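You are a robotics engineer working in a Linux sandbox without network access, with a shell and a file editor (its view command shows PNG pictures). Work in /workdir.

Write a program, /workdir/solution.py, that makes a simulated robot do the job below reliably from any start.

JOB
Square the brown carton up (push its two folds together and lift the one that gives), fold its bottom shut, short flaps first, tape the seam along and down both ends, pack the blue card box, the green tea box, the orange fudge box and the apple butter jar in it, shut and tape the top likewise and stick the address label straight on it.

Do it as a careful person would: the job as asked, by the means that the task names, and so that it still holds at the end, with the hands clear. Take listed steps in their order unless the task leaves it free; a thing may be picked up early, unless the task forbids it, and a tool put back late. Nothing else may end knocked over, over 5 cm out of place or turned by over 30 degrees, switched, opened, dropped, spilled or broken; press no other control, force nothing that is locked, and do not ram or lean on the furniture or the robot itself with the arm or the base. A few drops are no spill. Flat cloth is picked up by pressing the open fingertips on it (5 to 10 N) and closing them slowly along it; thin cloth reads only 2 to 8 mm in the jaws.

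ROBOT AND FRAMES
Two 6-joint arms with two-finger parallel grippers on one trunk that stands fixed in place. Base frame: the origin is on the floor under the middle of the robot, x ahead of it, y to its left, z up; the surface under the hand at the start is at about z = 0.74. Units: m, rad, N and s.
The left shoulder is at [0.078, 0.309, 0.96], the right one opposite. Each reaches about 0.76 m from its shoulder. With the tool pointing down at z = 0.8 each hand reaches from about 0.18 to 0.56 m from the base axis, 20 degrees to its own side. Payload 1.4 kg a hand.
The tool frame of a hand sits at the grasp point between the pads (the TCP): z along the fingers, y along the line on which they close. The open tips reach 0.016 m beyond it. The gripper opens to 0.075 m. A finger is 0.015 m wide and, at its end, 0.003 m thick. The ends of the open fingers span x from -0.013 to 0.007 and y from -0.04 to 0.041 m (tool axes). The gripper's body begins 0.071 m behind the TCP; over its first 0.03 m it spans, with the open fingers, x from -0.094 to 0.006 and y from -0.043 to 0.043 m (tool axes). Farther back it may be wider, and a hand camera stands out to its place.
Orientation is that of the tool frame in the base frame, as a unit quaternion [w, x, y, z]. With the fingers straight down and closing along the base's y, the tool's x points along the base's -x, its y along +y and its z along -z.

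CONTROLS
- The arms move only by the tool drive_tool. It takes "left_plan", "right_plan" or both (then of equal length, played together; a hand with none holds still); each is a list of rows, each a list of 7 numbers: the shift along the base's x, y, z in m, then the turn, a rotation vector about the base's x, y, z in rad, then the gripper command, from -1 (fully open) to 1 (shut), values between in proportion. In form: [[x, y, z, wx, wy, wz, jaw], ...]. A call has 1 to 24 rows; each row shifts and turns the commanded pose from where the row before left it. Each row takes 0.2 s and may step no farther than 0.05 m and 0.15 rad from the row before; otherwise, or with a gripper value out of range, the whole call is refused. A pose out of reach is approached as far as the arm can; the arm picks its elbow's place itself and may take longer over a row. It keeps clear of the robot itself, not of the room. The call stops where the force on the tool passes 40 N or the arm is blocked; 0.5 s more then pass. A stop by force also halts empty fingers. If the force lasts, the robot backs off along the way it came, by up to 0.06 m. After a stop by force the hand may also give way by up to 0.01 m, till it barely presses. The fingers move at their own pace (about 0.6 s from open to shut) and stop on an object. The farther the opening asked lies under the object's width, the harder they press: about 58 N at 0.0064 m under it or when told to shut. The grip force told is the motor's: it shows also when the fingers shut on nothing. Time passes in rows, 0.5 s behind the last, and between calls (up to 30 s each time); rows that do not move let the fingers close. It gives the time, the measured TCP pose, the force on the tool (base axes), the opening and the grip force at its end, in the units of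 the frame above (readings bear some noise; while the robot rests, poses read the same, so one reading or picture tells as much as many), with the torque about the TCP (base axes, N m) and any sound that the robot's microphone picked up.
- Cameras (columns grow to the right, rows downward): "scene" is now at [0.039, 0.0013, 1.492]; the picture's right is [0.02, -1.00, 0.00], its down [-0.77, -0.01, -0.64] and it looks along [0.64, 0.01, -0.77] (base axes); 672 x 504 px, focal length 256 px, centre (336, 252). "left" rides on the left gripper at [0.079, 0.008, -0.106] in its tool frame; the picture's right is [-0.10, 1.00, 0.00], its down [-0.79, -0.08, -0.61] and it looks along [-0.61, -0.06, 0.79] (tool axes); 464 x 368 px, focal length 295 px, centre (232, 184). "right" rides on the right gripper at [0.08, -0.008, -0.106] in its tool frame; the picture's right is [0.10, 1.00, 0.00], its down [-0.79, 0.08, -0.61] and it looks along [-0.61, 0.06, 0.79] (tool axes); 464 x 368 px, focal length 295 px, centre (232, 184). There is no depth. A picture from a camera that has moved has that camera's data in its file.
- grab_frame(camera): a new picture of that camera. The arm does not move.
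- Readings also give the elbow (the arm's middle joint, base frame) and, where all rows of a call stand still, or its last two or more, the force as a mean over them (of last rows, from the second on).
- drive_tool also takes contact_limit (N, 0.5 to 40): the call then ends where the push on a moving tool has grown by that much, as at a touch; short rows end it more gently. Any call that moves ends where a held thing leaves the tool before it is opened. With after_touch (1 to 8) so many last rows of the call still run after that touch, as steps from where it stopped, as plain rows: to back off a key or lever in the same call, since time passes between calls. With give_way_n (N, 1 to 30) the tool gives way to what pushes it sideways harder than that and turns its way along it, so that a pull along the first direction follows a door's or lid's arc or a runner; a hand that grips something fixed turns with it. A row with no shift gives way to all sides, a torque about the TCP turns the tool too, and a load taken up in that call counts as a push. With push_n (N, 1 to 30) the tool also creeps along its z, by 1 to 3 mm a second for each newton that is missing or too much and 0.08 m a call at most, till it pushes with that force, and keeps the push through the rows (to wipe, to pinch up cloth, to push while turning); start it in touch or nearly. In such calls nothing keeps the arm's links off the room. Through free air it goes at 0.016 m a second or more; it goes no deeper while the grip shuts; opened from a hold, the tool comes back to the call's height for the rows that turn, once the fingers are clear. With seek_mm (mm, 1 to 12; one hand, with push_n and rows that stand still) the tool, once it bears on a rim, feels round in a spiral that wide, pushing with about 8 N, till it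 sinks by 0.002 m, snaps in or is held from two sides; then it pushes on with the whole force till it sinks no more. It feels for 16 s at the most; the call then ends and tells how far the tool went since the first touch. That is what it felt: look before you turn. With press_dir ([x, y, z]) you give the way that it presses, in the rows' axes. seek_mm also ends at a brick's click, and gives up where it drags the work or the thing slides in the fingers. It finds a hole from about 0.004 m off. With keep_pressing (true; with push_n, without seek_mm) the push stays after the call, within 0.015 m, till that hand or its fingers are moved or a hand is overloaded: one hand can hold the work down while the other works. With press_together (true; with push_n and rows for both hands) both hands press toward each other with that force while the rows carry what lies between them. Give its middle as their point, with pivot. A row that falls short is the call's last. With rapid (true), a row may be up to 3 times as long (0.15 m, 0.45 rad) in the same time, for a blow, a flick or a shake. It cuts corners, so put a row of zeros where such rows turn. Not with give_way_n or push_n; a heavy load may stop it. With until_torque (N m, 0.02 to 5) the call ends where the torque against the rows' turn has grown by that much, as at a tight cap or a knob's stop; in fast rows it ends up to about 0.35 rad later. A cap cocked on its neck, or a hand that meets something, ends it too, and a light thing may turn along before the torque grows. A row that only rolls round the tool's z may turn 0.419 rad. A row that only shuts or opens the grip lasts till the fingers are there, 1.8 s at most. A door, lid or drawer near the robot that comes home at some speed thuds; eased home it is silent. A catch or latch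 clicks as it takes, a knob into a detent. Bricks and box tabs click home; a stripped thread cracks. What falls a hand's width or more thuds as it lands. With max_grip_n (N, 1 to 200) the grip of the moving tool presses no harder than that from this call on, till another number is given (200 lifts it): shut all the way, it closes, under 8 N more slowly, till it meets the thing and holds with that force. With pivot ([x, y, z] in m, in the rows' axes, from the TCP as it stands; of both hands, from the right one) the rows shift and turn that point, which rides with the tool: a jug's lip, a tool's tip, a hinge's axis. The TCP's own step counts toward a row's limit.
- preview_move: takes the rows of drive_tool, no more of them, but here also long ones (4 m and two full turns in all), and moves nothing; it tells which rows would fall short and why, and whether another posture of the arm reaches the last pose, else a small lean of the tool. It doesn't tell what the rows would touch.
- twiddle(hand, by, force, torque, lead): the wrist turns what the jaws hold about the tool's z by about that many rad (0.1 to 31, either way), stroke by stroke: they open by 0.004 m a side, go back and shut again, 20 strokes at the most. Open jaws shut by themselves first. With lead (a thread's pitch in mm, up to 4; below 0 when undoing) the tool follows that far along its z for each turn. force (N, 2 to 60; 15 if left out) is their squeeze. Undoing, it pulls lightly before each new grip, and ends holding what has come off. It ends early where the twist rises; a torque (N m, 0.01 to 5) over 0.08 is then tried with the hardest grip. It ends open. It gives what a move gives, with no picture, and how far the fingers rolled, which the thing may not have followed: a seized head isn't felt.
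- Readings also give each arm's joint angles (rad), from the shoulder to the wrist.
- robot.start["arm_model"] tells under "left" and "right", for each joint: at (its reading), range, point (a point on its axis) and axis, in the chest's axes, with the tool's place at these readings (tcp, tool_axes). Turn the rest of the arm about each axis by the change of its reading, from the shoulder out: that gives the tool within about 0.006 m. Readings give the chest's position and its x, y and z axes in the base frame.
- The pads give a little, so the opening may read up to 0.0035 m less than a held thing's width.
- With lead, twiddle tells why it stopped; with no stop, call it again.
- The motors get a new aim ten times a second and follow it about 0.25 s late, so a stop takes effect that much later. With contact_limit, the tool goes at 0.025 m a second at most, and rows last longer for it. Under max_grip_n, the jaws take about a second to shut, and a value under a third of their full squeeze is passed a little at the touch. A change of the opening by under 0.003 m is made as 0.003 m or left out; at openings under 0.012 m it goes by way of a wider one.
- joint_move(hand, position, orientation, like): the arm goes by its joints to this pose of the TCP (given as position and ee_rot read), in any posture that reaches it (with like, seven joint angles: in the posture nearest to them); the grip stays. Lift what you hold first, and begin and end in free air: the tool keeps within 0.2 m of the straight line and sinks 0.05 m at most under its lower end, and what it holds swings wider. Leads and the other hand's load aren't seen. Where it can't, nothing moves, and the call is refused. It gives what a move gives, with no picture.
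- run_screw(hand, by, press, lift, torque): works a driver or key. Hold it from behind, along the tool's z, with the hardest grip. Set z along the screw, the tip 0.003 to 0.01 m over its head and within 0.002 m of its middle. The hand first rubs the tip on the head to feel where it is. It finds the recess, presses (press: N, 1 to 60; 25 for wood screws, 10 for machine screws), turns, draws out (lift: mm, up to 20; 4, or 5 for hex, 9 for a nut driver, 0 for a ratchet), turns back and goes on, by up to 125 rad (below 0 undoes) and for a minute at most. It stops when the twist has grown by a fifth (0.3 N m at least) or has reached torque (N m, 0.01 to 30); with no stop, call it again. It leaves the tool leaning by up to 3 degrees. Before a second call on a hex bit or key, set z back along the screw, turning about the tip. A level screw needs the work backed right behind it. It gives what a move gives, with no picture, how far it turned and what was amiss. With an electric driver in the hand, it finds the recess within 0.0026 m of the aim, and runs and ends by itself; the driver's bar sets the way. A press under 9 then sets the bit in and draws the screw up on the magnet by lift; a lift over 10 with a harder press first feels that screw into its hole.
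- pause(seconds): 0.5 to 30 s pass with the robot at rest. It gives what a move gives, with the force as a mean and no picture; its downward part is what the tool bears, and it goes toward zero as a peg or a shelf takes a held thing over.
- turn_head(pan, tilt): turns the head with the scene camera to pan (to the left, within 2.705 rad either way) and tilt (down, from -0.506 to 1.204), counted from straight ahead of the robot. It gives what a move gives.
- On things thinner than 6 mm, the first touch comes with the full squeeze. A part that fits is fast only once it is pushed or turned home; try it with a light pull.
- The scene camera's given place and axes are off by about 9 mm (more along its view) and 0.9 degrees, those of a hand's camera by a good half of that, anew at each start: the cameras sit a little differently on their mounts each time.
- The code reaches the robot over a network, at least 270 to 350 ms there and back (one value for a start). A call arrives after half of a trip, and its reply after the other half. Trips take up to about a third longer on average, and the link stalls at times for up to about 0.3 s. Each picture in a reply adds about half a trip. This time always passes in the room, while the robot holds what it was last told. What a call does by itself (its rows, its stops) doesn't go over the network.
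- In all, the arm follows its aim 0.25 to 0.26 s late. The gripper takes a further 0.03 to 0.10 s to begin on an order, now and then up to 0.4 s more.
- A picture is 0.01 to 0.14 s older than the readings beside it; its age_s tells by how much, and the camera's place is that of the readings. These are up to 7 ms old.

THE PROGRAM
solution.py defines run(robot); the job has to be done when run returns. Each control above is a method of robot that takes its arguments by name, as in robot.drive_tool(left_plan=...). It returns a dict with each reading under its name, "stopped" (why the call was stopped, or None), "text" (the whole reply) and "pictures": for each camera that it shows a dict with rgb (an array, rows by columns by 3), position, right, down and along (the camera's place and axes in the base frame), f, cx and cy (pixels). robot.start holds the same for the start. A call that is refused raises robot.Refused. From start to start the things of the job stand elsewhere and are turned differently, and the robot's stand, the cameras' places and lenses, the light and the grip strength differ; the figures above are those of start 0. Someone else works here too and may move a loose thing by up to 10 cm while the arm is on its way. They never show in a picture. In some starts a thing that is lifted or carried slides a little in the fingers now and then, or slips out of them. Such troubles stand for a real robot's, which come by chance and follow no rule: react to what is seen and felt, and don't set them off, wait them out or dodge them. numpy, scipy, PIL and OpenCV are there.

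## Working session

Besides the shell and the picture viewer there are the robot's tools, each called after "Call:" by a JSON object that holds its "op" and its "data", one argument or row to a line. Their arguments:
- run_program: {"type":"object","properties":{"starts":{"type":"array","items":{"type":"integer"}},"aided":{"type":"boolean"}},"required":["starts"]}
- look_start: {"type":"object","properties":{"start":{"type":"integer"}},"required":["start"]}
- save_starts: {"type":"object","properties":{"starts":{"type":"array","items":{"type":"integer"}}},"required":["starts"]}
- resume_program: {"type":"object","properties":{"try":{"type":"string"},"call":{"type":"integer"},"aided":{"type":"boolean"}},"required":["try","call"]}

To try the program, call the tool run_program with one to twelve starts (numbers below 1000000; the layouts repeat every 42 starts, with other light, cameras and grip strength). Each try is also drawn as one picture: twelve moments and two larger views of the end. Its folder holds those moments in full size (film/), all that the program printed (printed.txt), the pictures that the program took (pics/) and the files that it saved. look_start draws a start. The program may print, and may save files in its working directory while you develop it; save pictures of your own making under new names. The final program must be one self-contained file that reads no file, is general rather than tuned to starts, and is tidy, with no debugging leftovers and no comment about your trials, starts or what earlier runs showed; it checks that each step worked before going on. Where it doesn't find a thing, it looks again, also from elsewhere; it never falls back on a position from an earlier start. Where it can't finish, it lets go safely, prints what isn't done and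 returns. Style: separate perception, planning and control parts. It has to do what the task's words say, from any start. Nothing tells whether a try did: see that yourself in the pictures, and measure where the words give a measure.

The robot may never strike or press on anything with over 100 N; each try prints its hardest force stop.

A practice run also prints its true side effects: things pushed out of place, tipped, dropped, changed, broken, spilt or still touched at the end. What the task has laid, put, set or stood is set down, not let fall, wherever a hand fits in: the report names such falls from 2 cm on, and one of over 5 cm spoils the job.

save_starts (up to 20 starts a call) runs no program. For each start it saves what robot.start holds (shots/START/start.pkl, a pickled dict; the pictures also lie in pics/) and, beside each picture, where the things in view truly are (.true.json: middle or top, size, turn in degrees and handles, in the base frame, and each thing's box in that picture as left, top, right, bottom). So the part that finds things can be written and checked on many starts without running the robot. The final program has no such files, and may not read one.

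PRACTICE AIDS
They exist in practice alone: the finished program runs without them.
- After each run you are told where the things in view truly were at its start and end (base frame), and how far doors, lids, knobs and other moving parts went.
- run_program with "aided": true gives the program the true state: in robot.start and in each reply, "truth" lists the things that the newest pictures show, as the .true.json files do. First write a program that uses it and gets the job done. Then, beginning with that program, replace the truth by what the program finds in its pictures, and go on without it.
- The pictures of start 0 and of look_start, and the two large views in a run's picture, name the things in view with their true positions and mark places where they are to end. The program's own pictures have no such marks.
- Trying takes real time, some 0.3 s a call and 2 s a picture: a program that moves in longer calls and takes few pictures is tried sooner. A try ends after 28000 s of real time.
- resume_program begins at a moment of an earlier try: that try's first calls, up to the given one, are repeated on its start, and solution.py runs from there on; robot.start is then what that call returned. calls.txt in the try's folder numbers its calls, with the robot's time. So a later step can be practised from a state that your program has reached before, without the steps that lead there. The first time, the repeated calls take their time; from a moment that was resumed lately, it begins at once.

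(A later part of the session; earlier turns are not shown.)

```bash
cd /workdir && cat src/40_perception.py; cat dv.py
```

```text
# ======================================================================================
# Perception
# ======================================================================================

def ramp(values, zero, one):
    return np.clip((values - zero) / (one - zero), 0, 1)


def filled(likeness):
    """The likeness with the print on its patches taken as part of them."""
    patches = cv2.morphologyEx(np.uint8(likeness > 0.5), cv2.MORPH_CLOSE, np.ones((3, 3)))
    cv2.drawContours(patches, cv2.findContours(patches, cv2.RETR_EXTERNAL, cv2.CHAIN_APPROX_SIMPLE)[0], -1, 1, -1)
    return np.maximum(likeness, cv2.erode(patches, np.ones((3, 3))))


@dataclass
class Camera(Frame):
    focal: float
    centre: np.ndarray

    @staticmethod
    def of(picture):
        return Camera(V(*picture['position']), np.c_[picture['right'], picture['down'], picture['along']],
                      picture['f'], V(picture['cx'], picture['cy']) - 0.5)

    def adjusted(self, errors):
        """The camera shifted and turned in its own axes."""
        return replace(self, origin=self.place(errors[:3]), axes=self.axes @ turn_of(errors[3:6]))

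    def project(self, points):
        local = self.local(points)
        return self.centre + self.focal * local[..., :2] / np.maximum(local[..., 2:], 0.02)

    def ground(self, pixels, z=TABLE_Z):
        u, v = np.moveaxis((pixels - self.centre) / self.focal, -1, 0)
        rays = self.along(u, v, 1)
        return self.origin + rays * ((z - self.origin[2]) / np.minimum(rays[..., 2:], -1e-3))


class View(Camera):
    """One picture, with its camera and with its colours told relative to the table's."""

    def __init__(self, camera, rgb):
        super().__init__(camera.origin, camera.axes, camera.focal, camera.centre)
        rgb = np.asarray(rgb, np.float32)
        self.shape = rgb.shape[:2]
        self.hidden = np.zeros(self.shape, bool)
        sample = rgb[self.mask([BASE.box((0.3, -0.6, TABLE_Z), (0.6, 0.35, TABLE_Z)).corners()])]
        sample = sample if len(sample) > 500 else rgb.reshape(-1, 3)
        pale = sample[sample.max(1) < 1.4 * sample.min(1) + 2]
        pale = pale if len(pale) > 100 else sample
        self.tone = rgb / np.median(pale[pale.mean(1) >= np.percentile(pale.mean(1), 50)], 0)
        self.light = self.tone.mean(2)
        self.tint = -np.diff(np.log(self.tone + 0.03))

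    def pixels(self, points):
        """Rows and columns in which the points are seen."""
        u, v = np.moveaxis(np.clip(self.project(points) + 0.5, 0, V(*self.shape[::-1]) - 1).astype(int), -1, 0)
        return v, u

    def draw(self, canvas, hulls, value=1, corner=0, zoom=1):
        for hull in hulls:
            pixels = np.clip((self.project(hull) - corner + 0.5) * zoom - 0.5, -9000, 9000)
            cv2.fillConvexPoly(canvas, cv2.convexHull(np.int32(np.round(pixels * 16))), value, shift=4)

    def mask(self, hulls, grow=0, dots=np.empty((0, 3))):
        canvas = np.zeros(self.shape, np.uint8)
        self.draw(canvas, hulls)
        canvas[self.pixels(dots)] = 1
        return (cv2.dilate if grow >= 0 else cv2.erode)(canvas, np.ones((2 * abs(grow) + 1,) * 2)) > 0

    def hide(self, centres, radii):
        """Mark what the given balls cover as not seen."""
        canvas = np.zeros(self.shape, np.uint8)
        rim = np.c_[disc(1, 0)[:, :2], np.zeros(16)] @ self.axes.T
        self.draw(canvas, [centre + rim * (1.1 * radius + 0.007) for centre, radius in zip(centres, radii)
                           if (centre - self.origin) @ self.axes[:, 2] > radius + 0.03])
        self.hidden |= cv2.morphologyEx(canvas, cv2.MORPH_CLOSE, np.ones((7, 7))) > 0

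    def brown(self):
        return ramp(self.tint.sum(-1), 0.1, 0.32)

    def dark(self):
        """Black, or a dark bluish grey, but not a shadow."""
        bluish = ramp(self.light, 0.7, 0.5) * ramp(self.tint.sum(-1), -0.02, -0.1)
        return np.maximum(ramp(self.light, 0.38, 0.26), bluish) * ramp(length(self.tint), 0.45, 0.3)

    def pale(self):
        return ramp(length(self.tint), 0.2, 0.1) * ramp(self.light, 0.4, 0.6)

    def red(self):
        return ramp(self.tint[..., 0] - np.abs(self.tint[..., 1]), 0.15, 0.45)

    def tinted(self, tint, spread, least):
        """How much each pixel has the hue of a tint, and at least the given share of its strength."""
        tint = V(*tint)
        share = self.tint @ tint / np.dot(tint, tint)
        askew = length(self.tint - share[..., None] * tint) / length(tint)
        return (ramp(share, least - 0.12, least + 0.12)
                * ramp(askew / np.maximum(share, 0.3), spread + 0.1, spread - 0.1))

    def plain(self):
        """Where the picture is bright and of one colour for some way round."""
        smooth, window = cv2.GaussianBlur(np.float32(self.tone), (0, 0), 1.2), np.ones((19, 19))
        spread = (cv2.dilate(smooth, window) - cv2.erode(smooth, window)).max(-1)
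        return (spread < 0.3 * self.light) & (self.light > 0.4) & ~self.hidden

    def blobs(self, likeness, z, smallest):
        """Places on a level of the patches that are alike, the largest first."""
        found = cv2.morphologyEx(np.uint8((likeness > 0.5) & ~self.hidden), cv2.MORPH_CLOSE, np.ones((3, 3)))
        _, _, stats, centres = cv2.connectedComponentsWithStats(found)
        places = self.ground(centres[1:], z)
        areas = stats[1:, cv2.CC_STAT_AREA] * (length(places - self.origin) / self.focal) ** 2
        return [places[i] for i in np.argsort(-areas) if areas[i] > smallest]


class Fit:
    """Fits the outline of a thing to evidence that is 1 on it, -1 off it and 0 where unknown."""

    def __init__(self, view, evidence, things, margin=0.05):
        self.view = view
        points = np.vstack([hull for thing in things for hull in thing.hulls()])
        pixels = view.project(points)
        pad = margin * view.focal / length(points.mean(0) - view.origin)
        size = V(*view.shape[::-1])
        self.corner = np.clip(pixels.min(0) - pad, 0, size - 2).astype(int)
        (u0, v0), (u1, v1) = self.corner, np.clip(pixels.max(0) + pad, self.corner + 2, size).astype(int)
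        self.zoom = int(np.clip(500 / max(u1 - u0, v1 - v0), 1, 5))
        crop = cv2.GaussianBlur(np.float32(np.where(view.hidden, 0, evidence)[v0:v1, u0:u1]), (0, 0), 0.9)
        self.evidence = cv2.resize(crop, None, fx=self.zoom, fy=self.zoom, interpolation=cv2.INTER_LINEAR)

    def outline(self, thing):
        canvas = np.zeros(self.evidence.shape, np.uint8)
        self.view.draw(canvas, thing.hulls(), 1, self.corner, self.zoom)
        self.view.draw(canvas, thing.holes(), 0, self.corner, self.zoom)
        return canvas

    def score(self, thing):
        """Evidence within the outline, in pixels."""
        canvas = self.outline(thing)
        return cv2.mean(self.evidence, canvas)[0] * cv2.countNonZero(canvas) / self.zoom ** 2

    def quality(self, thing):
        """Mean evidence within the outline, and the share of a band round it that speaks against it."""
        canvas = self.outline(thing)
        inner, outer = (cv2.dilate(canvas, np.ones((2 * n * self.zoom + 1,) * 2)) for n in (1, 4))
        return cv2.mean(self.evidence, canvas)[0], cv2.mean(np.maximum(self.evidence, 0), outer - inner)[0]

    def refine(self, guesses, steps, keep=3, stiffness=0.0, rounds=5):
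        """Climb from the best guesses by steps in the named fields, which halve each round."""
        names, sizes = list(steps), V(*steps.values())
        random = np.random.default_rng(0)
        results = []
        for guess in sorted(guesses, key=self.score, reverse=True)[:keep]:
            start = V(*[getattr(guess, name) for name in names])

            def varied(offset):
                return replace(guess, **dict(zip(names, start + offset * sizes)))

            def merit(offset):
                return self.score(varied(offset)) - np.sum(stiffness * offset ** 2)
            best = np.zeros(len(names))
            top = merit(best)
            for scale in 0.5 ** np.arange(rounds):
                for _ in range(12):
                    before = top
                    mixed = random.normal(size=(len(names), len(names))) / np.sqrt(len(names))
                    for move in np.vstack([np.eye(len(names)), mixed]) * scale:
                        for trial in (best + move, best - move):
                            if (value := merit(trial)) > top:
                                best, top = trial, value
                                break
                    if top < before + 0.05:
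                        break
            results.append((top, varied(best)))
        return max(results, key=lambda result: result[0])[1]


PLACE = dict(x=0.008, y=0.008, yaw=6)


def find_table(view):
    guesses = [Table(x, y, 0) for x in np.arange(0.1, 0.4, 0.05) for y in np.arange(-0.5, 0.2, 0.05)]
    fit = Fit(view, 2 * filled(view.pale()) - 1, guesses)
    table = fit.refine(guesses, dict(x=0.02, y=0.02, yaw=2), keep=1, rounds=4)
    return table if fit.quality(table)[0] > 0.2 else None


def find_leaflet(view, table):
    evidence = np.where(view.mask(table.hulls(), 1), 0, 2 * filled(view.pale() * (view.light > 0.65)) - 1)
    guesses = [Leaflet(x, y, 0) for x in np.arange(0.45, 0.85, 0.03) for y in np.arange(-0.6, 0.3, 0.04)]
    leaflet = Fit(view, evidence, guesses).refine(guesses, PLACE)
    fit = Fit(view, evidence, [leaflet])
    leaflet = fit.refine([leaflet], PLACE)
    return leaflet if fit.quality(leaflet)[0] > 0.1 else None


def brown_print(view, leaflet):
    """Points of the leaflet that look like card."""
    a, b, d = leaflet.hulls()[0][[0, 1, 2]]
    up, across = np.meshgrid(np.linspace(0, 1, 100), np.linspace(0, 1, 140))
    points = a + np.outer(up, b - a) + np.outer(across, d - a)
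    return points[view.brown()[view.pixels(points)] > 0.3]


def likeness(view, thing):
    """How much each pixel looks like a good, the feeder or the gun."""
    if isinstance(thing, Good):
        return filled(view.tinted(thing.tint, *thing.tolerance))
    return view.dark() if isinstance(thing, Feeder) else filled(view.red())


def guesses_at(thing, place):
    """Ways in which a thing can lie so that a patch of its colour is at the place."""
    if isinstance(thing, Good):
        yaws, offsets = [0] if thing.round else range(0, 180, 15), [NIL]
    elif isinstance(thing, Feeder):
        yaws, offsets = range(-75, 76, 15), [V(x, y, 0) for x in (-0.015, 0, 0.015) for y in (-0.015, 0, 0.015)]
    else:
        yaws, offsets = range(-90, 91, 15), [Gun.ROLL, Gun(0, 0, 0).handle().origin * (1, 1, 0)]
    return [replace(thing, x=x, y=y, yaw=yaw) for yaw in yaws for offset in offsets
            for x, y, _ in [place - Rz(yaw) @ offset]]


def find_thing(view, thing, allowed):
    """The best fit of a good, the feeder or the gun at the patches that have its colour."""
    alike = likeness(view, thing)
    height = 0.8 * thing.points()[:, 2].max() + 0.2 * TABLE_Z
    found = []
    for place in [p for p in view.blobs(alike, height, 4e-4) if allowed(p)][:4]:
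        guesses = guesses_at(thing, place)
        fit = Fit(view, 2 * alike - 1, guesses)
        best = fit.refine(guesses, PLACE)
        inside, around = fit.quality(best)
        found.append((inside - 2 * around, best))
    quality, best = max(found, key=lambda pair: pair[0], default=(0, None))
    return best if quality > 0.2 else None


def carton_evidence(view, scene):
    """Brown speaks for the carton only in front of what is pale, since floors and goods can be brown too."""
    evidence = 2 * view.brown() - 1
    others = [box.corners() for thing in scene.things(scene.leaflet, scene.carton) for box in thing.boxes()]
    sure = (view.mask(scene.table.hulls() + scene.leaflet.hulls(), -1)
            & ~view.mask(others, 1, scene.brown_print))
    return np.where(sure, evidence, np.minimum(evidence, 0))


def fit_carton(view, evidence, shape, free):
    """The carton in one shape, near its place or else anywhere, and the merit of that fit."""
    anywhere = [replace(shape, x=x, y=y, yaw=yaw) for x in np.arange(0.25, 0.62, 0.04)
                for y in np.arange(-0.4, 0.12, 0.04) for yaw in range(-40, 61, 20)]
    for guesses in ([shape], anywhere):
        carton = Fit(view, evidence, guesses, 0.12).refine(guesses, dict(x=0.02, y=0.02, yaw=10), rounds=3)
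        fit = Fit(view, evidence, [carton])
        carton = fit.refine([carton], {**PLACE, **free})
        inside, around = fit.quality(carton)
        if inside > 0.3 and around < 0.08:
            return carton, fit.score(carton)
    return None, 0


def find_carton(view, scene, shapes, free):
    """The best fit in any of the shapes. An open box lies or stands in one outline; lying, it is dark in front."""
    def merit(fit):
        carton, score = fit
        if carton and carton.tail_shut and not carton.standing:
            opening, whole = view.mask([carton.panels()[4:8, 2]]), view.mask(carton.hulls())
            score *= 1.32 - 0.4 * view.light[opening].mean() / view.light[whole].mean()
        return score
    evidence = carton_evidence(view, scene)
    return max((fit_carton(view, evidence, shape, free) for shape in shapes), key=merit)[0]


def has_moved(view, scene, thing, most=0.014):
    """Whether what can be seen of a thing speaks against its being where it was."""
    evidence = carton_evidence(view, scene) if isinstance(thing, Carton) else 2 * likeness(view, thing) - 1
    fit = Fit(view, evidence, [thing])
    area = cv2.countNonZero(fit.outline(thing)) / fit.zoom ** 2
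    refit = fit.refine([thing], PLACE, stiffness=0.004 * area, rounds=3)
    return fit.quality(thing)[0] < -0.15 or length(refit.points() - thing.points()).max() > most


def find_held_gun(view, before, gun):
    """How the gun sits in the hand, from what has changed since a view without it."""
    change = ramp(length(view.tint - before.tint) + 0.6 * np.abs(view.light - before.light), 0.15, 0.4)
    fit = Fit(view, np.where(before.hidden, 0, 2 * change - 1), [gun])
    gun = fit.refine([gun], dict(slid=0.005, tipped=3), stiffness=3)
    return gun if fit.quality(gun)[0] > 0.2 else None


def is_taped(view, carton):
    """Whether the seam and the left wall below it are more orange than the card beside them."""
    along = np.r_[np.linspace(-0.1, 0.1, 12), [Carton.LONG / 2] * 2][:, None]
    heights = np.r_[[Carton.CARD / 2] * 12, -0.013, -0.03][:, None]
    seam, card = (view.tint.sum(-1)[view.pixels(carton.rim.at(V(-across, across), along, heights))]
                  for across in (0.011, 0.052))
    return (seam.mean(1) > np.median(card) + 0.25).all()


def find_fingertip(view, empty, pose, reach):
    """Pixel of the shut fingers' tip, within reach of where it should be, against a view without them."""
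    zoom, radius = 5, 9
    expected = view.project(pose.place(TIP))
    corner, size = np.round(expected).astype(int) - radius - reach, 2 * (radius + reach) + 1
    if corner.min() < 0 or (corner + size > view.shape[::-1]).any():
        return None
    window = np.s_[corner[1]:corner[1] + size, corner[0]:corner[0] + size]
    now, before = view.tone[window], empty.tone[window]
    hulls = [pose.place(hull) for hull in SHUT_FINGERS]
    beside = ~view.mask(hulls, 2)[window]
    change = np.float32(length(now - before * np.median(now[beside] / (before[beside] + 1e-3), 0)))
    cover = ramp(change / np.maximum(cv2.dilate(change, np.ones((7, 7))), 0.2), 0.15, 0.7)
    cover = cv2.resize(np.float32(cover), None, fx=zoom, fy=zoom, interpolation=cv2.INTER_LINEAR)
    shape = np.zeros(cover.shape, np.uint8)
    view.draw(shape, hulls, 1, corner, zoom)
    margin = reach * zoom
    shape = cv2.GaussianBlur(np.float32(shape), (0, 0), 0.6 * zoom)[margin:-margin, margin:-margin]
    middle = len(shape) // 2
    weight = cv2.circle(np.zeros_like(shape), (middle, middle), middle, 1, -1)
    misfit, _, shift, _ = cv2.minMaxLoc(cv2.matchTemplate(cover, shape, cv2.TM_SQDIFF, mask=weight))
    shift = (V(*shift) - margin) / zoom
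    good = misfit < 0.25 * (shape * weight).sum() and np.abs(shift).max() < reach
    return expected + shift if good else None


class Calibration:
    """Errors of the scene camera's mount and of the arms, from fingertips seen in pictures.

    The unknowns are of unit spread. With the tool straight down in front of its shoulder, an arm's
    TCP is nearly where it is read, whatever the errors of its joints.
    """

    MOUNT = np.r_[0.006, 0.006, 0.009, np.radians([0.6] * 3)]
    ZEROS = np.radians([0.4, 0.15, 0.15, 2.4, 1.2, 2.7])
    PLACE, NOISE = 0.0015, 0.55

    def __init__(self):
        self.unknowns, self.covariance = np.zeros(24), np.eye(24)
        self.sightings = []
        self.levers = {}
        for arm in ARMS:
            arm.errors = np.zeros(9)
            self.levers[arm] = arm.jacobian(arm.solve(V(0.33, 0.3 * arm.side, 0.95), DOWN)[0], NIL)

    def camera(self, camera, unknowns=None):
        return camera.adjusted(self.MOUNT * (self.unknowns if unknowns is None else unknowns)[:6])

    def errors(self, arm, unknowns):
        own = unknowns[6:15] if arm is LEFT else unknowns[15:]
        zeros = self.ZEROS * own[:6]
        return np.r_[zeros, self.PLACE * own[6:] - zeros @ self.levers[arm]]

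    def pixel(self, unknowns, camera, arm, joints):
        tcp, turn = arm.chain(joints, self.errors(arm, unknowns))[:2]
        return self.camera(camera, unknowns).project(tcp + turn @ TIP)

    def doubt(self, *sighting):
        """Covariance of the pixel at which a fingertip should be seen."""
        centre = self.pixel(self.unknowns, *sighting)
        slopes = np.stack([self.pixel(self.unknowns + step, *sighting) - centre
                           for step in 0.01 * np.eye(24)], -1) / 0.01
        return slopes @ self.covariance @ np.swapaxes(slopes, -1, -2) + self.NOISE ** 2 * np.eye(2)

    def add(self, pixel, *sighting):
        self.sightings.append((pixel, sighting))

        def residuals(unknowns):
            misses = np.ravel([self.pixel(unknowns, *seen) - at for at, seen in self.sightings])
            return np.r_[unknowns, 2.5 * np.arcsinh(misses / self.NOISE / 2.5)]
        solution = least_squares(residuals, self.unknowns)
        self.unknowns, self.covariance = solution.x, np.linalg.inv(solution.jac.T @ solution.jac)
        for arm in ARMS:
            arm.errors = self.errors(arm, self.unknowns)


import pickle,glob,cv2,numpy as np
def logs(run,start='*'):
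    for d in sorted(glob.glob(f'/workdir/runs/{run}_start{start}'),key=lambda d:int(d.split('start')[1])):
        try: L=pickle.load(open(d+'/log.pkl','rb'))
        except FileNotFoundError: continue
        for e in L: e['pic']['rgb']=cv2.imdecode(e['pic']['rgb'],1); e['T']={t['name']:t for t in e.get('truth') or []}
        yield int(d.split('start')[1]),L
def mont(ims,c,name='a'):
    ims=list(ims)
    while len(ims)%c: ims.append(ims[0]*0)
    cv2.imwrite(f'/workdir/v/{name}.png',np.vstack([np.hstack(ims[i:i+c]) for i in range(0,len(ims),c)])[...,::-1])
def pose(e,a):
    from core import Frame,V,Rotation
    w,x,y,z=e[a.name+'_ee_rot']; return Frame(V(*e[a.name+'_position']),Rotation.from_quat([x,y,z,w]).as_matrix())
def joints(e,a): return np.array(e[a.name+'_joint angles'])[[0,1,3,4,5,6]]
np.set_printoptions(precision=1,suppress=True,linewidth=200)
def view_of(e):
    """the view and state that the program had at a logged picture"""
    import core as c
    c.ROBOT=None; S=c.loads(e['state']); cam=c.Camera.of(e['pic']); C=c.Calibration(); C.unknowns=S['unknowns']
    for a,x in zip(c.ARMS,S['errors']): a.errors=x
    if e['camera']=='scene':
        v=c.View(C.camera(cam),e['pic']['rgb']); v.hidden|=v.mask([c.PLATFORM.corners()],2)
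        for a in c.ARMS: v.hide(*a.balls(joints(e,a),e[a.name+'_finger_gap']))
    else:
        a=c.LEFT if e['camera']=='left' else c.RIGHT; read=pose(e,a); true=c.Frame(*a.chain(joints(e,a))[:2])
        v=c.View(c.replace(cam,origin=true.place(read.local(cam.origin)),axes=true.axes@read.axes.T@cam.axes),e['pic']['rgb'])
        x,r=a.balls(joints(e,a),e[a.name+'_finger_gap']); v.hide(x[:len(c.HAND)-5],r[:len(c.HAND)-5]-.004)
    return v,S['scene']
def overlay(v,rgb,things,z=2,dim=True):
    im=cv2.resize(rgb,None,fx=z,fy=z,interpolation=cv2.INTER_CUBIC)
    if dim: m=cv2.resize(np.uint8(v.hidden),None,fx=z,fy=z)>0; im[m]=im[m]//2+np.uint8([0,0,60])
    for t,col in things:
        for h in (t.hulls() if t else []): cv2.polylines(im,[cv2.convexHull(np.int32((v.project(h)+.5)*z*16-8))],True,col,1,cv2.LINE_AA,4)
    return im
def check(run,step):
    """the job as it stood at a checkpoint"""
    import core as c
    c.ROBOT=None; c.DevJob=type('DevJob',(c.Job,),{}); c.DevEye=type('DevEye',(c.Eye,),{})
    C=pickle.load(open(sorted(glob.glob('/workdir/runs/%s*'%run))[-1]+'/checks.pkl','rb')); k,=[k for k in C if k.startswith(step)]
    job,err=c.loads(C[k][1])
    for a,x in zip(c.ARMS,err): a.errors=x
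    return job
```

```bash
cd /workdir && python build.py e_job.py 075 "pack the b" "PEEK='pack'" TRIES=1 ORACLE=False "STOP='fold the top shut'"
```

```text
resume 075_start19 call 381 88236
```

Call:
{"op": "resume_program", "data": {
  "try": "075_start19",
  "call": 381,
  "aided": true
}}

```text
start 19: the program ran to its end; ended at 993 s after 132 calls; force stops 0; side effects: care fudge was dropped, not set down; orange fudge box was let fall 5 cm into its place; picture: runs/077_start19/film.png
truly, at the start (base frame, m): blue card box middle [0.434, 0.144, 0.75], turned -100.0 degrees; brown carton inside top [0.404, -0.172, 0.823], turned -87.0 degrees; green tea box middle [0.302, 0.18, 0.759], turned 10.0 degrees; orange fudge box middle [0.436, 0.259, 0.755], turned 123.0 degrees; apple butter jar middle [0.615, 0.021, 0.764], turned 136.0 degrees; address label middle [0.565, 0.14, 0.815], turned -90.0 degrees; brown carton left bottom flap middle [0.36, -0.144, 0.748], turned to 0.0 degrees (shut 90.0, open 0.0); brown carton front bottom flap middle [0.358, -0.174, 0.742], turned to 0.0 degrees (shut 90.0, open 0.0); brown carton left wall middle [0.447, -0.14, 0.748], turned to 2.0 degrees (shut 90.0, open 0.0); brown carton back bottom flap middle [0.364, -0.334, 0.751], turned to 0.0 degrees (shut 90.0, open 0.0); brown carton back wall middle [0.456, -0.33, 0.751], turned to 178.0 degrees (shut 90.0, open 0.0); brown carton left top flap middle [0.535, -0.136, 0.748], turned to 0.0 degrees (shut 90.0, open 0.0); brown carton front top flap middle [0.54, -0.166, 0.742], turned to 0.0 degrees (shut 90.0, open 0.0); brown carton back top flap middle [0.547, -0.326, 0.751], turned to 0.0 degrees (shut 90.0, open 0.0); red tape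 gun middle [0.434, -0.536, 0.769], turned 10.0 degrees; leaflet middle [0.759, -0.22, 0.873], turned -90.0 degrees
truly, at the end (base frame, m): brown carton middle [0.5, -0.119, 0.792], turned -62.0 degrees; orange fudge box middle [0.313, 0.109, 0.755], turned 168.0 degrees; apple butter jar middle [0.615, 0.021, 0.764], turned 136.0 degrees; address label middle [0.565, 0.14, 0.815], turned -90.0 degrees; brown carton left top flap middle [0.373, -0.056, 0.88], turned to -1.5 degrees (shut 90.0, open 0.0); brown carton left wall middle [0.374, -0.057, 0.792], turned to 91.7 degrees (shut 90.0, open 0.0); label feeder middle [0.591, 0.14, 0.777], turned -90.0 degrees; brown carton front top flap middle [0.499, -0.12, 0.884], turned to 1.4 degrees (shut 90.0, open 0.0); brown carton back top flap middle [0.353, -0.193, 0.884], turned to -0.9 degrees (shut 90.0, open 0.0); brown carton back wall middle [0.353, -0.192, 0.792], turned to 88.3 degrees (shut 90.0, open 0.0); brown carton back bottom flap middle [0.389, -0.173, 0.742], turned to 90.1 degrees (shut 90.0, open 0.0); brown carton right bottom flap middle [0.461, -0.218, 0.746], turned to 89.9 degrees (shut 90.0, open 0.0); brown carton right top flap middle [0.48, -0.254, 0.88], turned to 0.1 degrees (shut 90.0, open 0.0); brown carton right wall middle [0.479, -0.255, 0.792], turned to 91.7 degrees (shut 90.0, open 0.0)
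truly, parts that move: brown carton left bottom flap turns from 90 (shut) to 0 (open) degrees: 0 at the start, 0 to 89.9 on the way, 89.8 at the end; brown carton front bottom flap turns from 90 (shut) to 0 (open) degrees: 0 at the start, 0 to 90.2 on the way, 90.1 at the end; brown carton left wall turns from 90 (shut) to 0 (open) degrees: 2 at the start, 2 to 91.7 on the way, 91.7 at the end; brown carton back bottom flap turns from 90 (shut) to 0 (open) degrees: 0 at the start, 0 to 90.2 on the way, 90.1 at the end; brown carton back wall turns from 90 (shut) to 0 (open) degrees: 178 at the start, 88.3 to 178 on the way, 88.3 at the end; brown carton left top flap turns from 90 (shut) to 0 (open) degrees: 0 at the start, -2.1 to 0.6 on the way, -1.5 at the end; brown carton front top flap turns from 90 (shut) to 0 (open) degrees: 0 at the start, 0 to 1.5 on the way, 1.4 at the end; brown carton back top flap turns from 90 (shut) to 0 (open) degrees: 0 at the start, -0.9 to 1.1 on the way, -0.9 at the end
card box 381 754s
 C 442 -155 28 up s90 [0 0 0 0]  ~ -8,2,-0 
   388 take l[0,0,0] 441 -153 28 up s88 [1 0 2 1]  good 138,262,10 y-37 t0
   392 lift l[0,-3,6] 441 -153 28 up s88 [1 0 2 1]  good 135,266,73 y-38 t1
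   396 . l[-1,0,1] 441 -153 28 up s88 [1 0 2 1]  good -1,243,14 y-68 t1
   398 . l[1,-2,0] 441 -153 28 up s88 [1 0 2 1]  good -2,245,10 y-68 t0
   402 . l[-2,-2,3] 441 -153 28 up s88 [1 0 2 1]  good -2,245,10 y-68 t0
   410 take r[-1,0,-2] 441 -153 28 up s88 [1 0 2 0]  good -2,245,10 y-68 t0
   415 lift r[2,2,8] 441 -153 28 up s88 [1 0 2 0]  good -4,244,74 y-67 t1
   422 . r[-2,0,0] 440 -152 28 up s88 [1 0 2 -2]  good 39,5,35 y0 t20
   424 . r[6,1,5] 439 -152 28 up s88 [1 0 2 -2]  good 32,6,26 y1 t19
   428 . r[0,1,1] 439 -151 28 up s88 [1 0 2 -2]  good 33,6,17 y1 t0
# pack the green tea box 429 835s
 C 440 -154 28 up s90 [0 0 0 0]  ~ -7,3,0 
   437 take l[0,0,0] 439 -151 28 up s88 [1 0 2 -2]  good 41,353,19 y71 t0
   441 lift l[-1,-1,1] 439 -151 28 up s88 [1 0 2 -2]  good 42,355,86 y72 t0
   445 . l[-1,0,-1] 439 -151 28 up s88 [1 0 2 -2]  good 12,263,23 y72 t1
   447 . l[-1,-1,0] 439 -151 28 up s88 [1 0 2 -2]  good 12,263,19 y72 t0
   451 . l[-1,-1,3] 439 -151 28 up s88 [1 0 2 -2]  good 12,263,19 y72 t0
   459 take r[0,0,1] 439 -151 28 up s88 [1 0 2 -2]  good 12,263,19 y72 t0
   463 lift r[1,1,8] 439 -151 28 up s88 [1 0 2 -2]  good 10,261,83 y73 t0
   470 . r[-2,0,-4] 434 -153 29 up s88 [-1 0 1 -2]  good -28,9,35 y0 t1
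   472 . r[0,1,2] 432 -154 28 up s88 [-1 0 1 -2]  good -30,8,26 y0 t0
   476 . r[1,1,2] 427 -156 28 up s88 [-1 0 1 -2]  good -35,9,26 y1 t0
 c 477 carton  -6,-5,-0 
# pack the orange fudge box 477 920s
 C 428 -158 28 up s90 [0 0 0 0]  ~ -7,2,0 
   486 take l[0,0,1] 427 -155 28 up s88 [0 0 1 -2]  good 210,357,15 y4 t0
   490 lift l[2,-3,6] 427 -155 28 up s88 [0 0 1 -2]  good 207,358,78 y4 t1
   494 . l[0,0,-1] 427 -156 28 up s88 [-1 0 1 -2]  good 36,282,20 y34 t1
   496 . l[0,-1,0] 427 -156 28 up s88 [-1 0 1 -2]  good 36,284,15 y34 t0
   500 . l[1,-4,2] 427 -156 28 up s88 [-1 0 1 -2]  good 36,284,15 y34 t0
   509 take r[0,-1,-1] 427 -156 28 up s88 [-1 0 1 -2]  good 36,284,15 y34 t0
   513 lift r[0,0,0] 427 -156 28 up s88 [-1 0 1 -2]  good 30,283,15 y49 t0
Trying to pack the orange fudge box: stopped in row 4 (right hand): the held thing left the tool; the commanded pose is now the measured one.
Not done: pack the orange fudge box; pack the apple butter jar; fold the top shut; tape the top; stick the label on; put the tape gun back.
```

```bash
cd /workdir && python - <<'E'
import pickle
C=pickle.load(open('runs/077_start19/calls.pkl','rb'))
for n,name,r,note in C:
    if n in range(408,416) or n in range(457,464) or n>506: print(n,name,{k:r[k] for k in r if k in('time','right_position','right_finger_gap','right_finger_force','right_force','heard','stopped')})
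E
tail -12 runs/077_start19/calls.txt | cut -c1-400; ls runs/077_start19 runs/077_start19/pics | head -60
```

```text
408 drive_tool {'stopped': None, 'time': 803.3, 'right_position': [0.3077, 0.0743, 0.8027], 'right_force': [-5.8, -8.4, 0.5], 'right_finger_gap': 0.0748, 'right_finger_force': 0.1}
409 drive_tool {'stopped': None, 'time': 804.8, 'right_position': [0.3098, 0.0769, 0.7698], 'right_force': [-0.7, -1.1, 1.7], 'right_finger_gap': 0.0748, 'right_finger_force': 0.0}
410 grab_frame {'stopped': None}
411 drive_tool {'stopped': None, 'time': 806.3, 'right_position': [0.308, 0.076, 0.7667], 'right_force': [0.7, 0.1, 0.6], 'right_finger_gap': 0.0748, 'right_finger_force': 0.0}
412 drive_tool {'stopped': None, 'time': 808.5, 'right_position': [0.3062, 0.0767, 0.7643], 'right_force': [-4.1, -6.2, 0.9], 'right_finger_gap': 0.0578, 'right_finger_force': 11.8}
413 drive_tool {'stopped': None, 'time': 809.6, 'right_position': [0.307, 0.0765, 0.7646], 'right_force': [1.0, 1.9, -0.7], 'right_finger_gap': 0.0578, 'right_finger_force': 11.7}
414 drive_tool {'stopped': None, 'time': 811.2, 'right_position': [0.3067, 0.0725, 0.8294], 'right_force': [-1.0, -3.3, -1.9], 'right_finger_gap': 0.0578, 'right_finger_force': 11.9}
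415 grab_frame {'stopped': None}
457 drive_tool {'stopped': None, 'time': 890.0, 'right_position': [0.312, 0.1, 0.824], 'right_force': [-1.3, 0.1, -0.2], 'right_finger_gap': 0.0748, 'right_finger_force': 0.1}
458 drive_tool {'stopped': None, 'time': 891.4, 'right_position': [0.311, 0.1007, 0.7853], 'right_force': [-0.1, 0.4, 1.5], 'right_finger_gap': 0.0748, 'right_finger_force': 0.0}
459 grab_frame {'stopped': None}
460 drive_tool {'stopped': None, 'time': 894.6, 'right_position': [0.3102, 0.0996, 0.783], 'right_force': [2.0, 2.0, 0.0], 'right_finger_gap': 0.0508, 'right_finger_force': 12.6}
461 drive_tool {'stopped': None, 'time': 895.7, 'right_position': [0.3099, 0.1003, 0.7833], 'right_force': [6.2, 8.0, 0.2], 'right_finger_gap': 0.0508, 'right_finger_force': 12.7}
462 drive_tool {'stopped': None, 'time': 897.3, 'right_position': [0.3099, 0.0984, 0.8489], 'right_force': [0.9, 0.9, -2.0], 'right_finger_gap': 0.0508, 'right_finger_force': 12.7}
463 grab_frame {'stopped': None}
507 drive_tool {'stopped': None, 'time': 983.2, 'right_position': [0.308, 0.1251, 0.8166], 'right_force': [0.4, 0.6, 0.7], 'right_finger_gap': 0.0722, 'right_finger_force': 0.0}
508 drive_tool {'stopped': None, 'time': 984.6, 'right_position': [0.3081, 0.1275, 0.7814], 'right_force': [1.3, 2.0, 0.9], 'right_finger_gap': 0.0722, 'right_finger_force': 0.1}
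509 grab_frame {'stopped': None}
510 drive_tool {'stopped': None, 'time': 988.0, 'right_position': [0.3068, 0.1258, 0.7779], 'right_force': [-0.6, -1.3, 0.2], 'right_finger_gap': 0.0473, 'right_finger_force': 11.9}
511 drive_tool {'stopped': None, 'time': 989.1, 'right_position': [0.3077, 0.1256, 0.778], 'right_force': [2.9, 8.0, -0.6], 'right_finger_gap': 0.0473, 'right_finger_force': 11.8}
512 drive_tool {'stopped': 'stopped in row 4 (right hand): the held thing left the tool; the commanded pose is now the measured one', 'time': 992.5, 'right_position': [0.3088, 0.1248, 0.8485], 'right_force': [-1.1, 0.0, 0.6], 'right_finger_gap': 0.0172, 'right_finger_force': 0.0}
513 grab_frame {'stopped': None}
502 966.0 s grab_frame
503 973.2 s drive_tool
504 978.9 s drive_tool
505 981.0 s drive_tool
506 981.3 s grab_frame
507 983.2 s drive_tool
508 984.6 s drive_tool
509 985.0 s grab_frame
510 988.0 s drive_tool
511 989.1 s drive_tool
512 992.5 s drive_tool
513 992.8 s grab_frame
runs/077_start19:
calls.pkl
calls.txt
checks.pkl
film
film.png
log.pkl
pics
printed.txt
solution.py

runs/077_start19/pics:
436_scene.json
436_scene.png
437_scene.json
437_scene.png
438_scene.json
438_scene.png
440_left.json
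440_left.png
443_scene.json
443_scene.png
447_scene.json
447_scene.png
451_scene.json
451_scene.png
453_scene.json
453_scene.png
457_scene.json
457_scene.png
459_scene.json
459_scene.png
462_right.json
462_right.png
465_scene.json
465_scene.png
470_scene.json
470_scene.png
477_scene.json
477_scene.png
479_scene.json
479_scene.png
483_scene.json
483_scene.png
484_right.json
484_right.png
486_scene.json
486_scene.png
487_scene.json
487_scene.png
489_left.json
489_left.png
492_scene.json
492_scene.png
496_scene.json
496_scene.png
500_scene.json
500_scene.png
502_scene.json
502_scene.png
```

View /workdir/runs/077_start19/film.png

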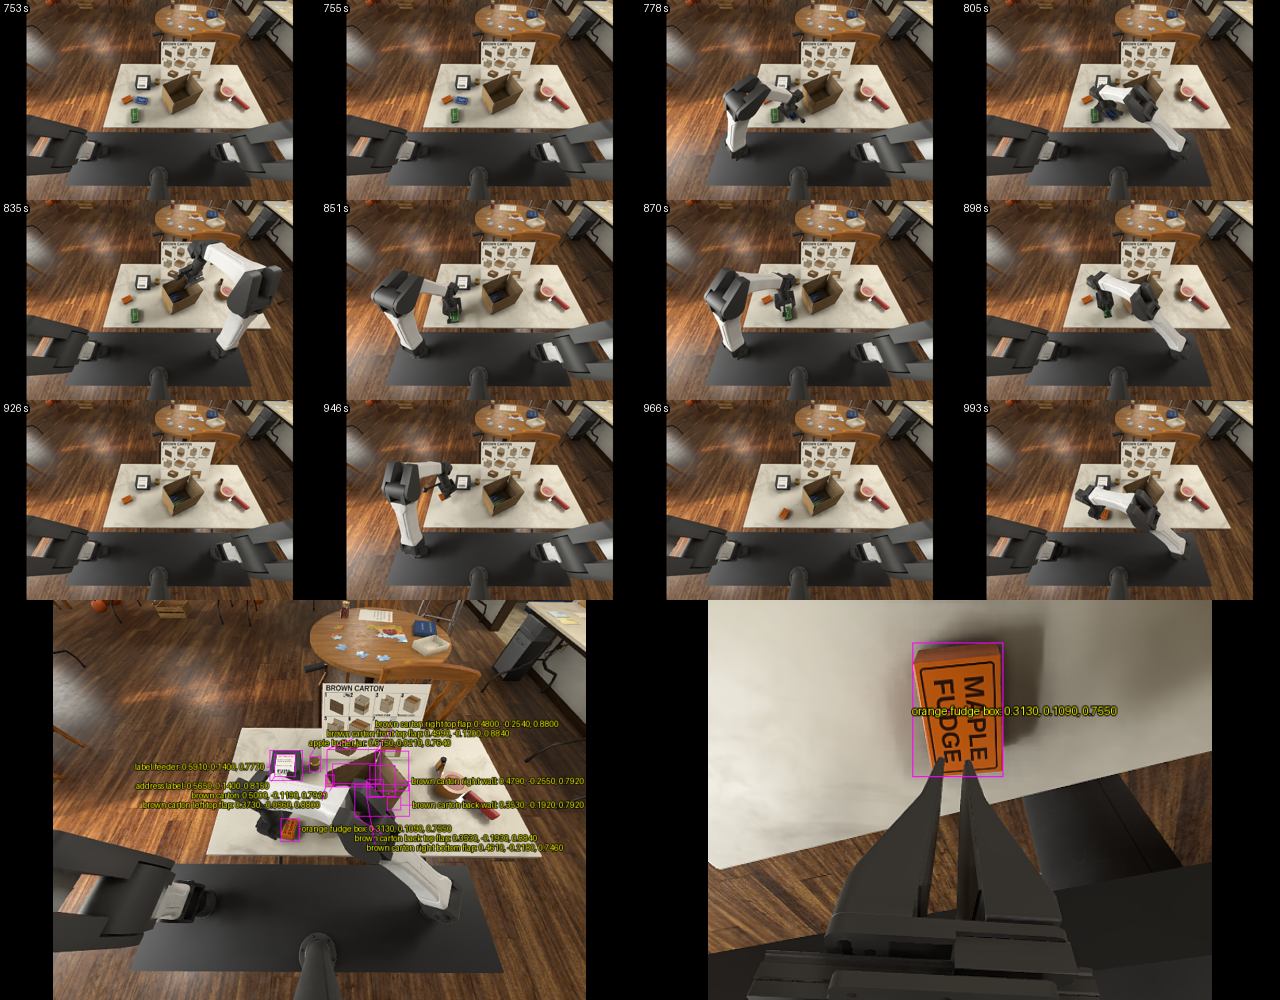

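```bash
cd /workdir && cat > solution.py <<'E'
import numpy as np
def run(robot):
    def show(tag,r):
        g=robot.grab_frame(camera='right'); T={t['name']:t for t in g['truth']}; t=T.get('orange fudge box',{})
        print(tag,r['right_position'],r['right_finger_gap'],r['right_finger_force'],r['stopped'],t.get('centre'),t.get('yaw'),t.get('tilt'),r.get('heard'))
    r=robot.pause(seconds=0.5); show('0',r)
    for i in range(9):
        r=robot.drive_tool(right_plan=[[0,0,0.012,0,0,0,1]]); show(i,r)
        if r['stopped']: break
E
```

```text
(no output)
```

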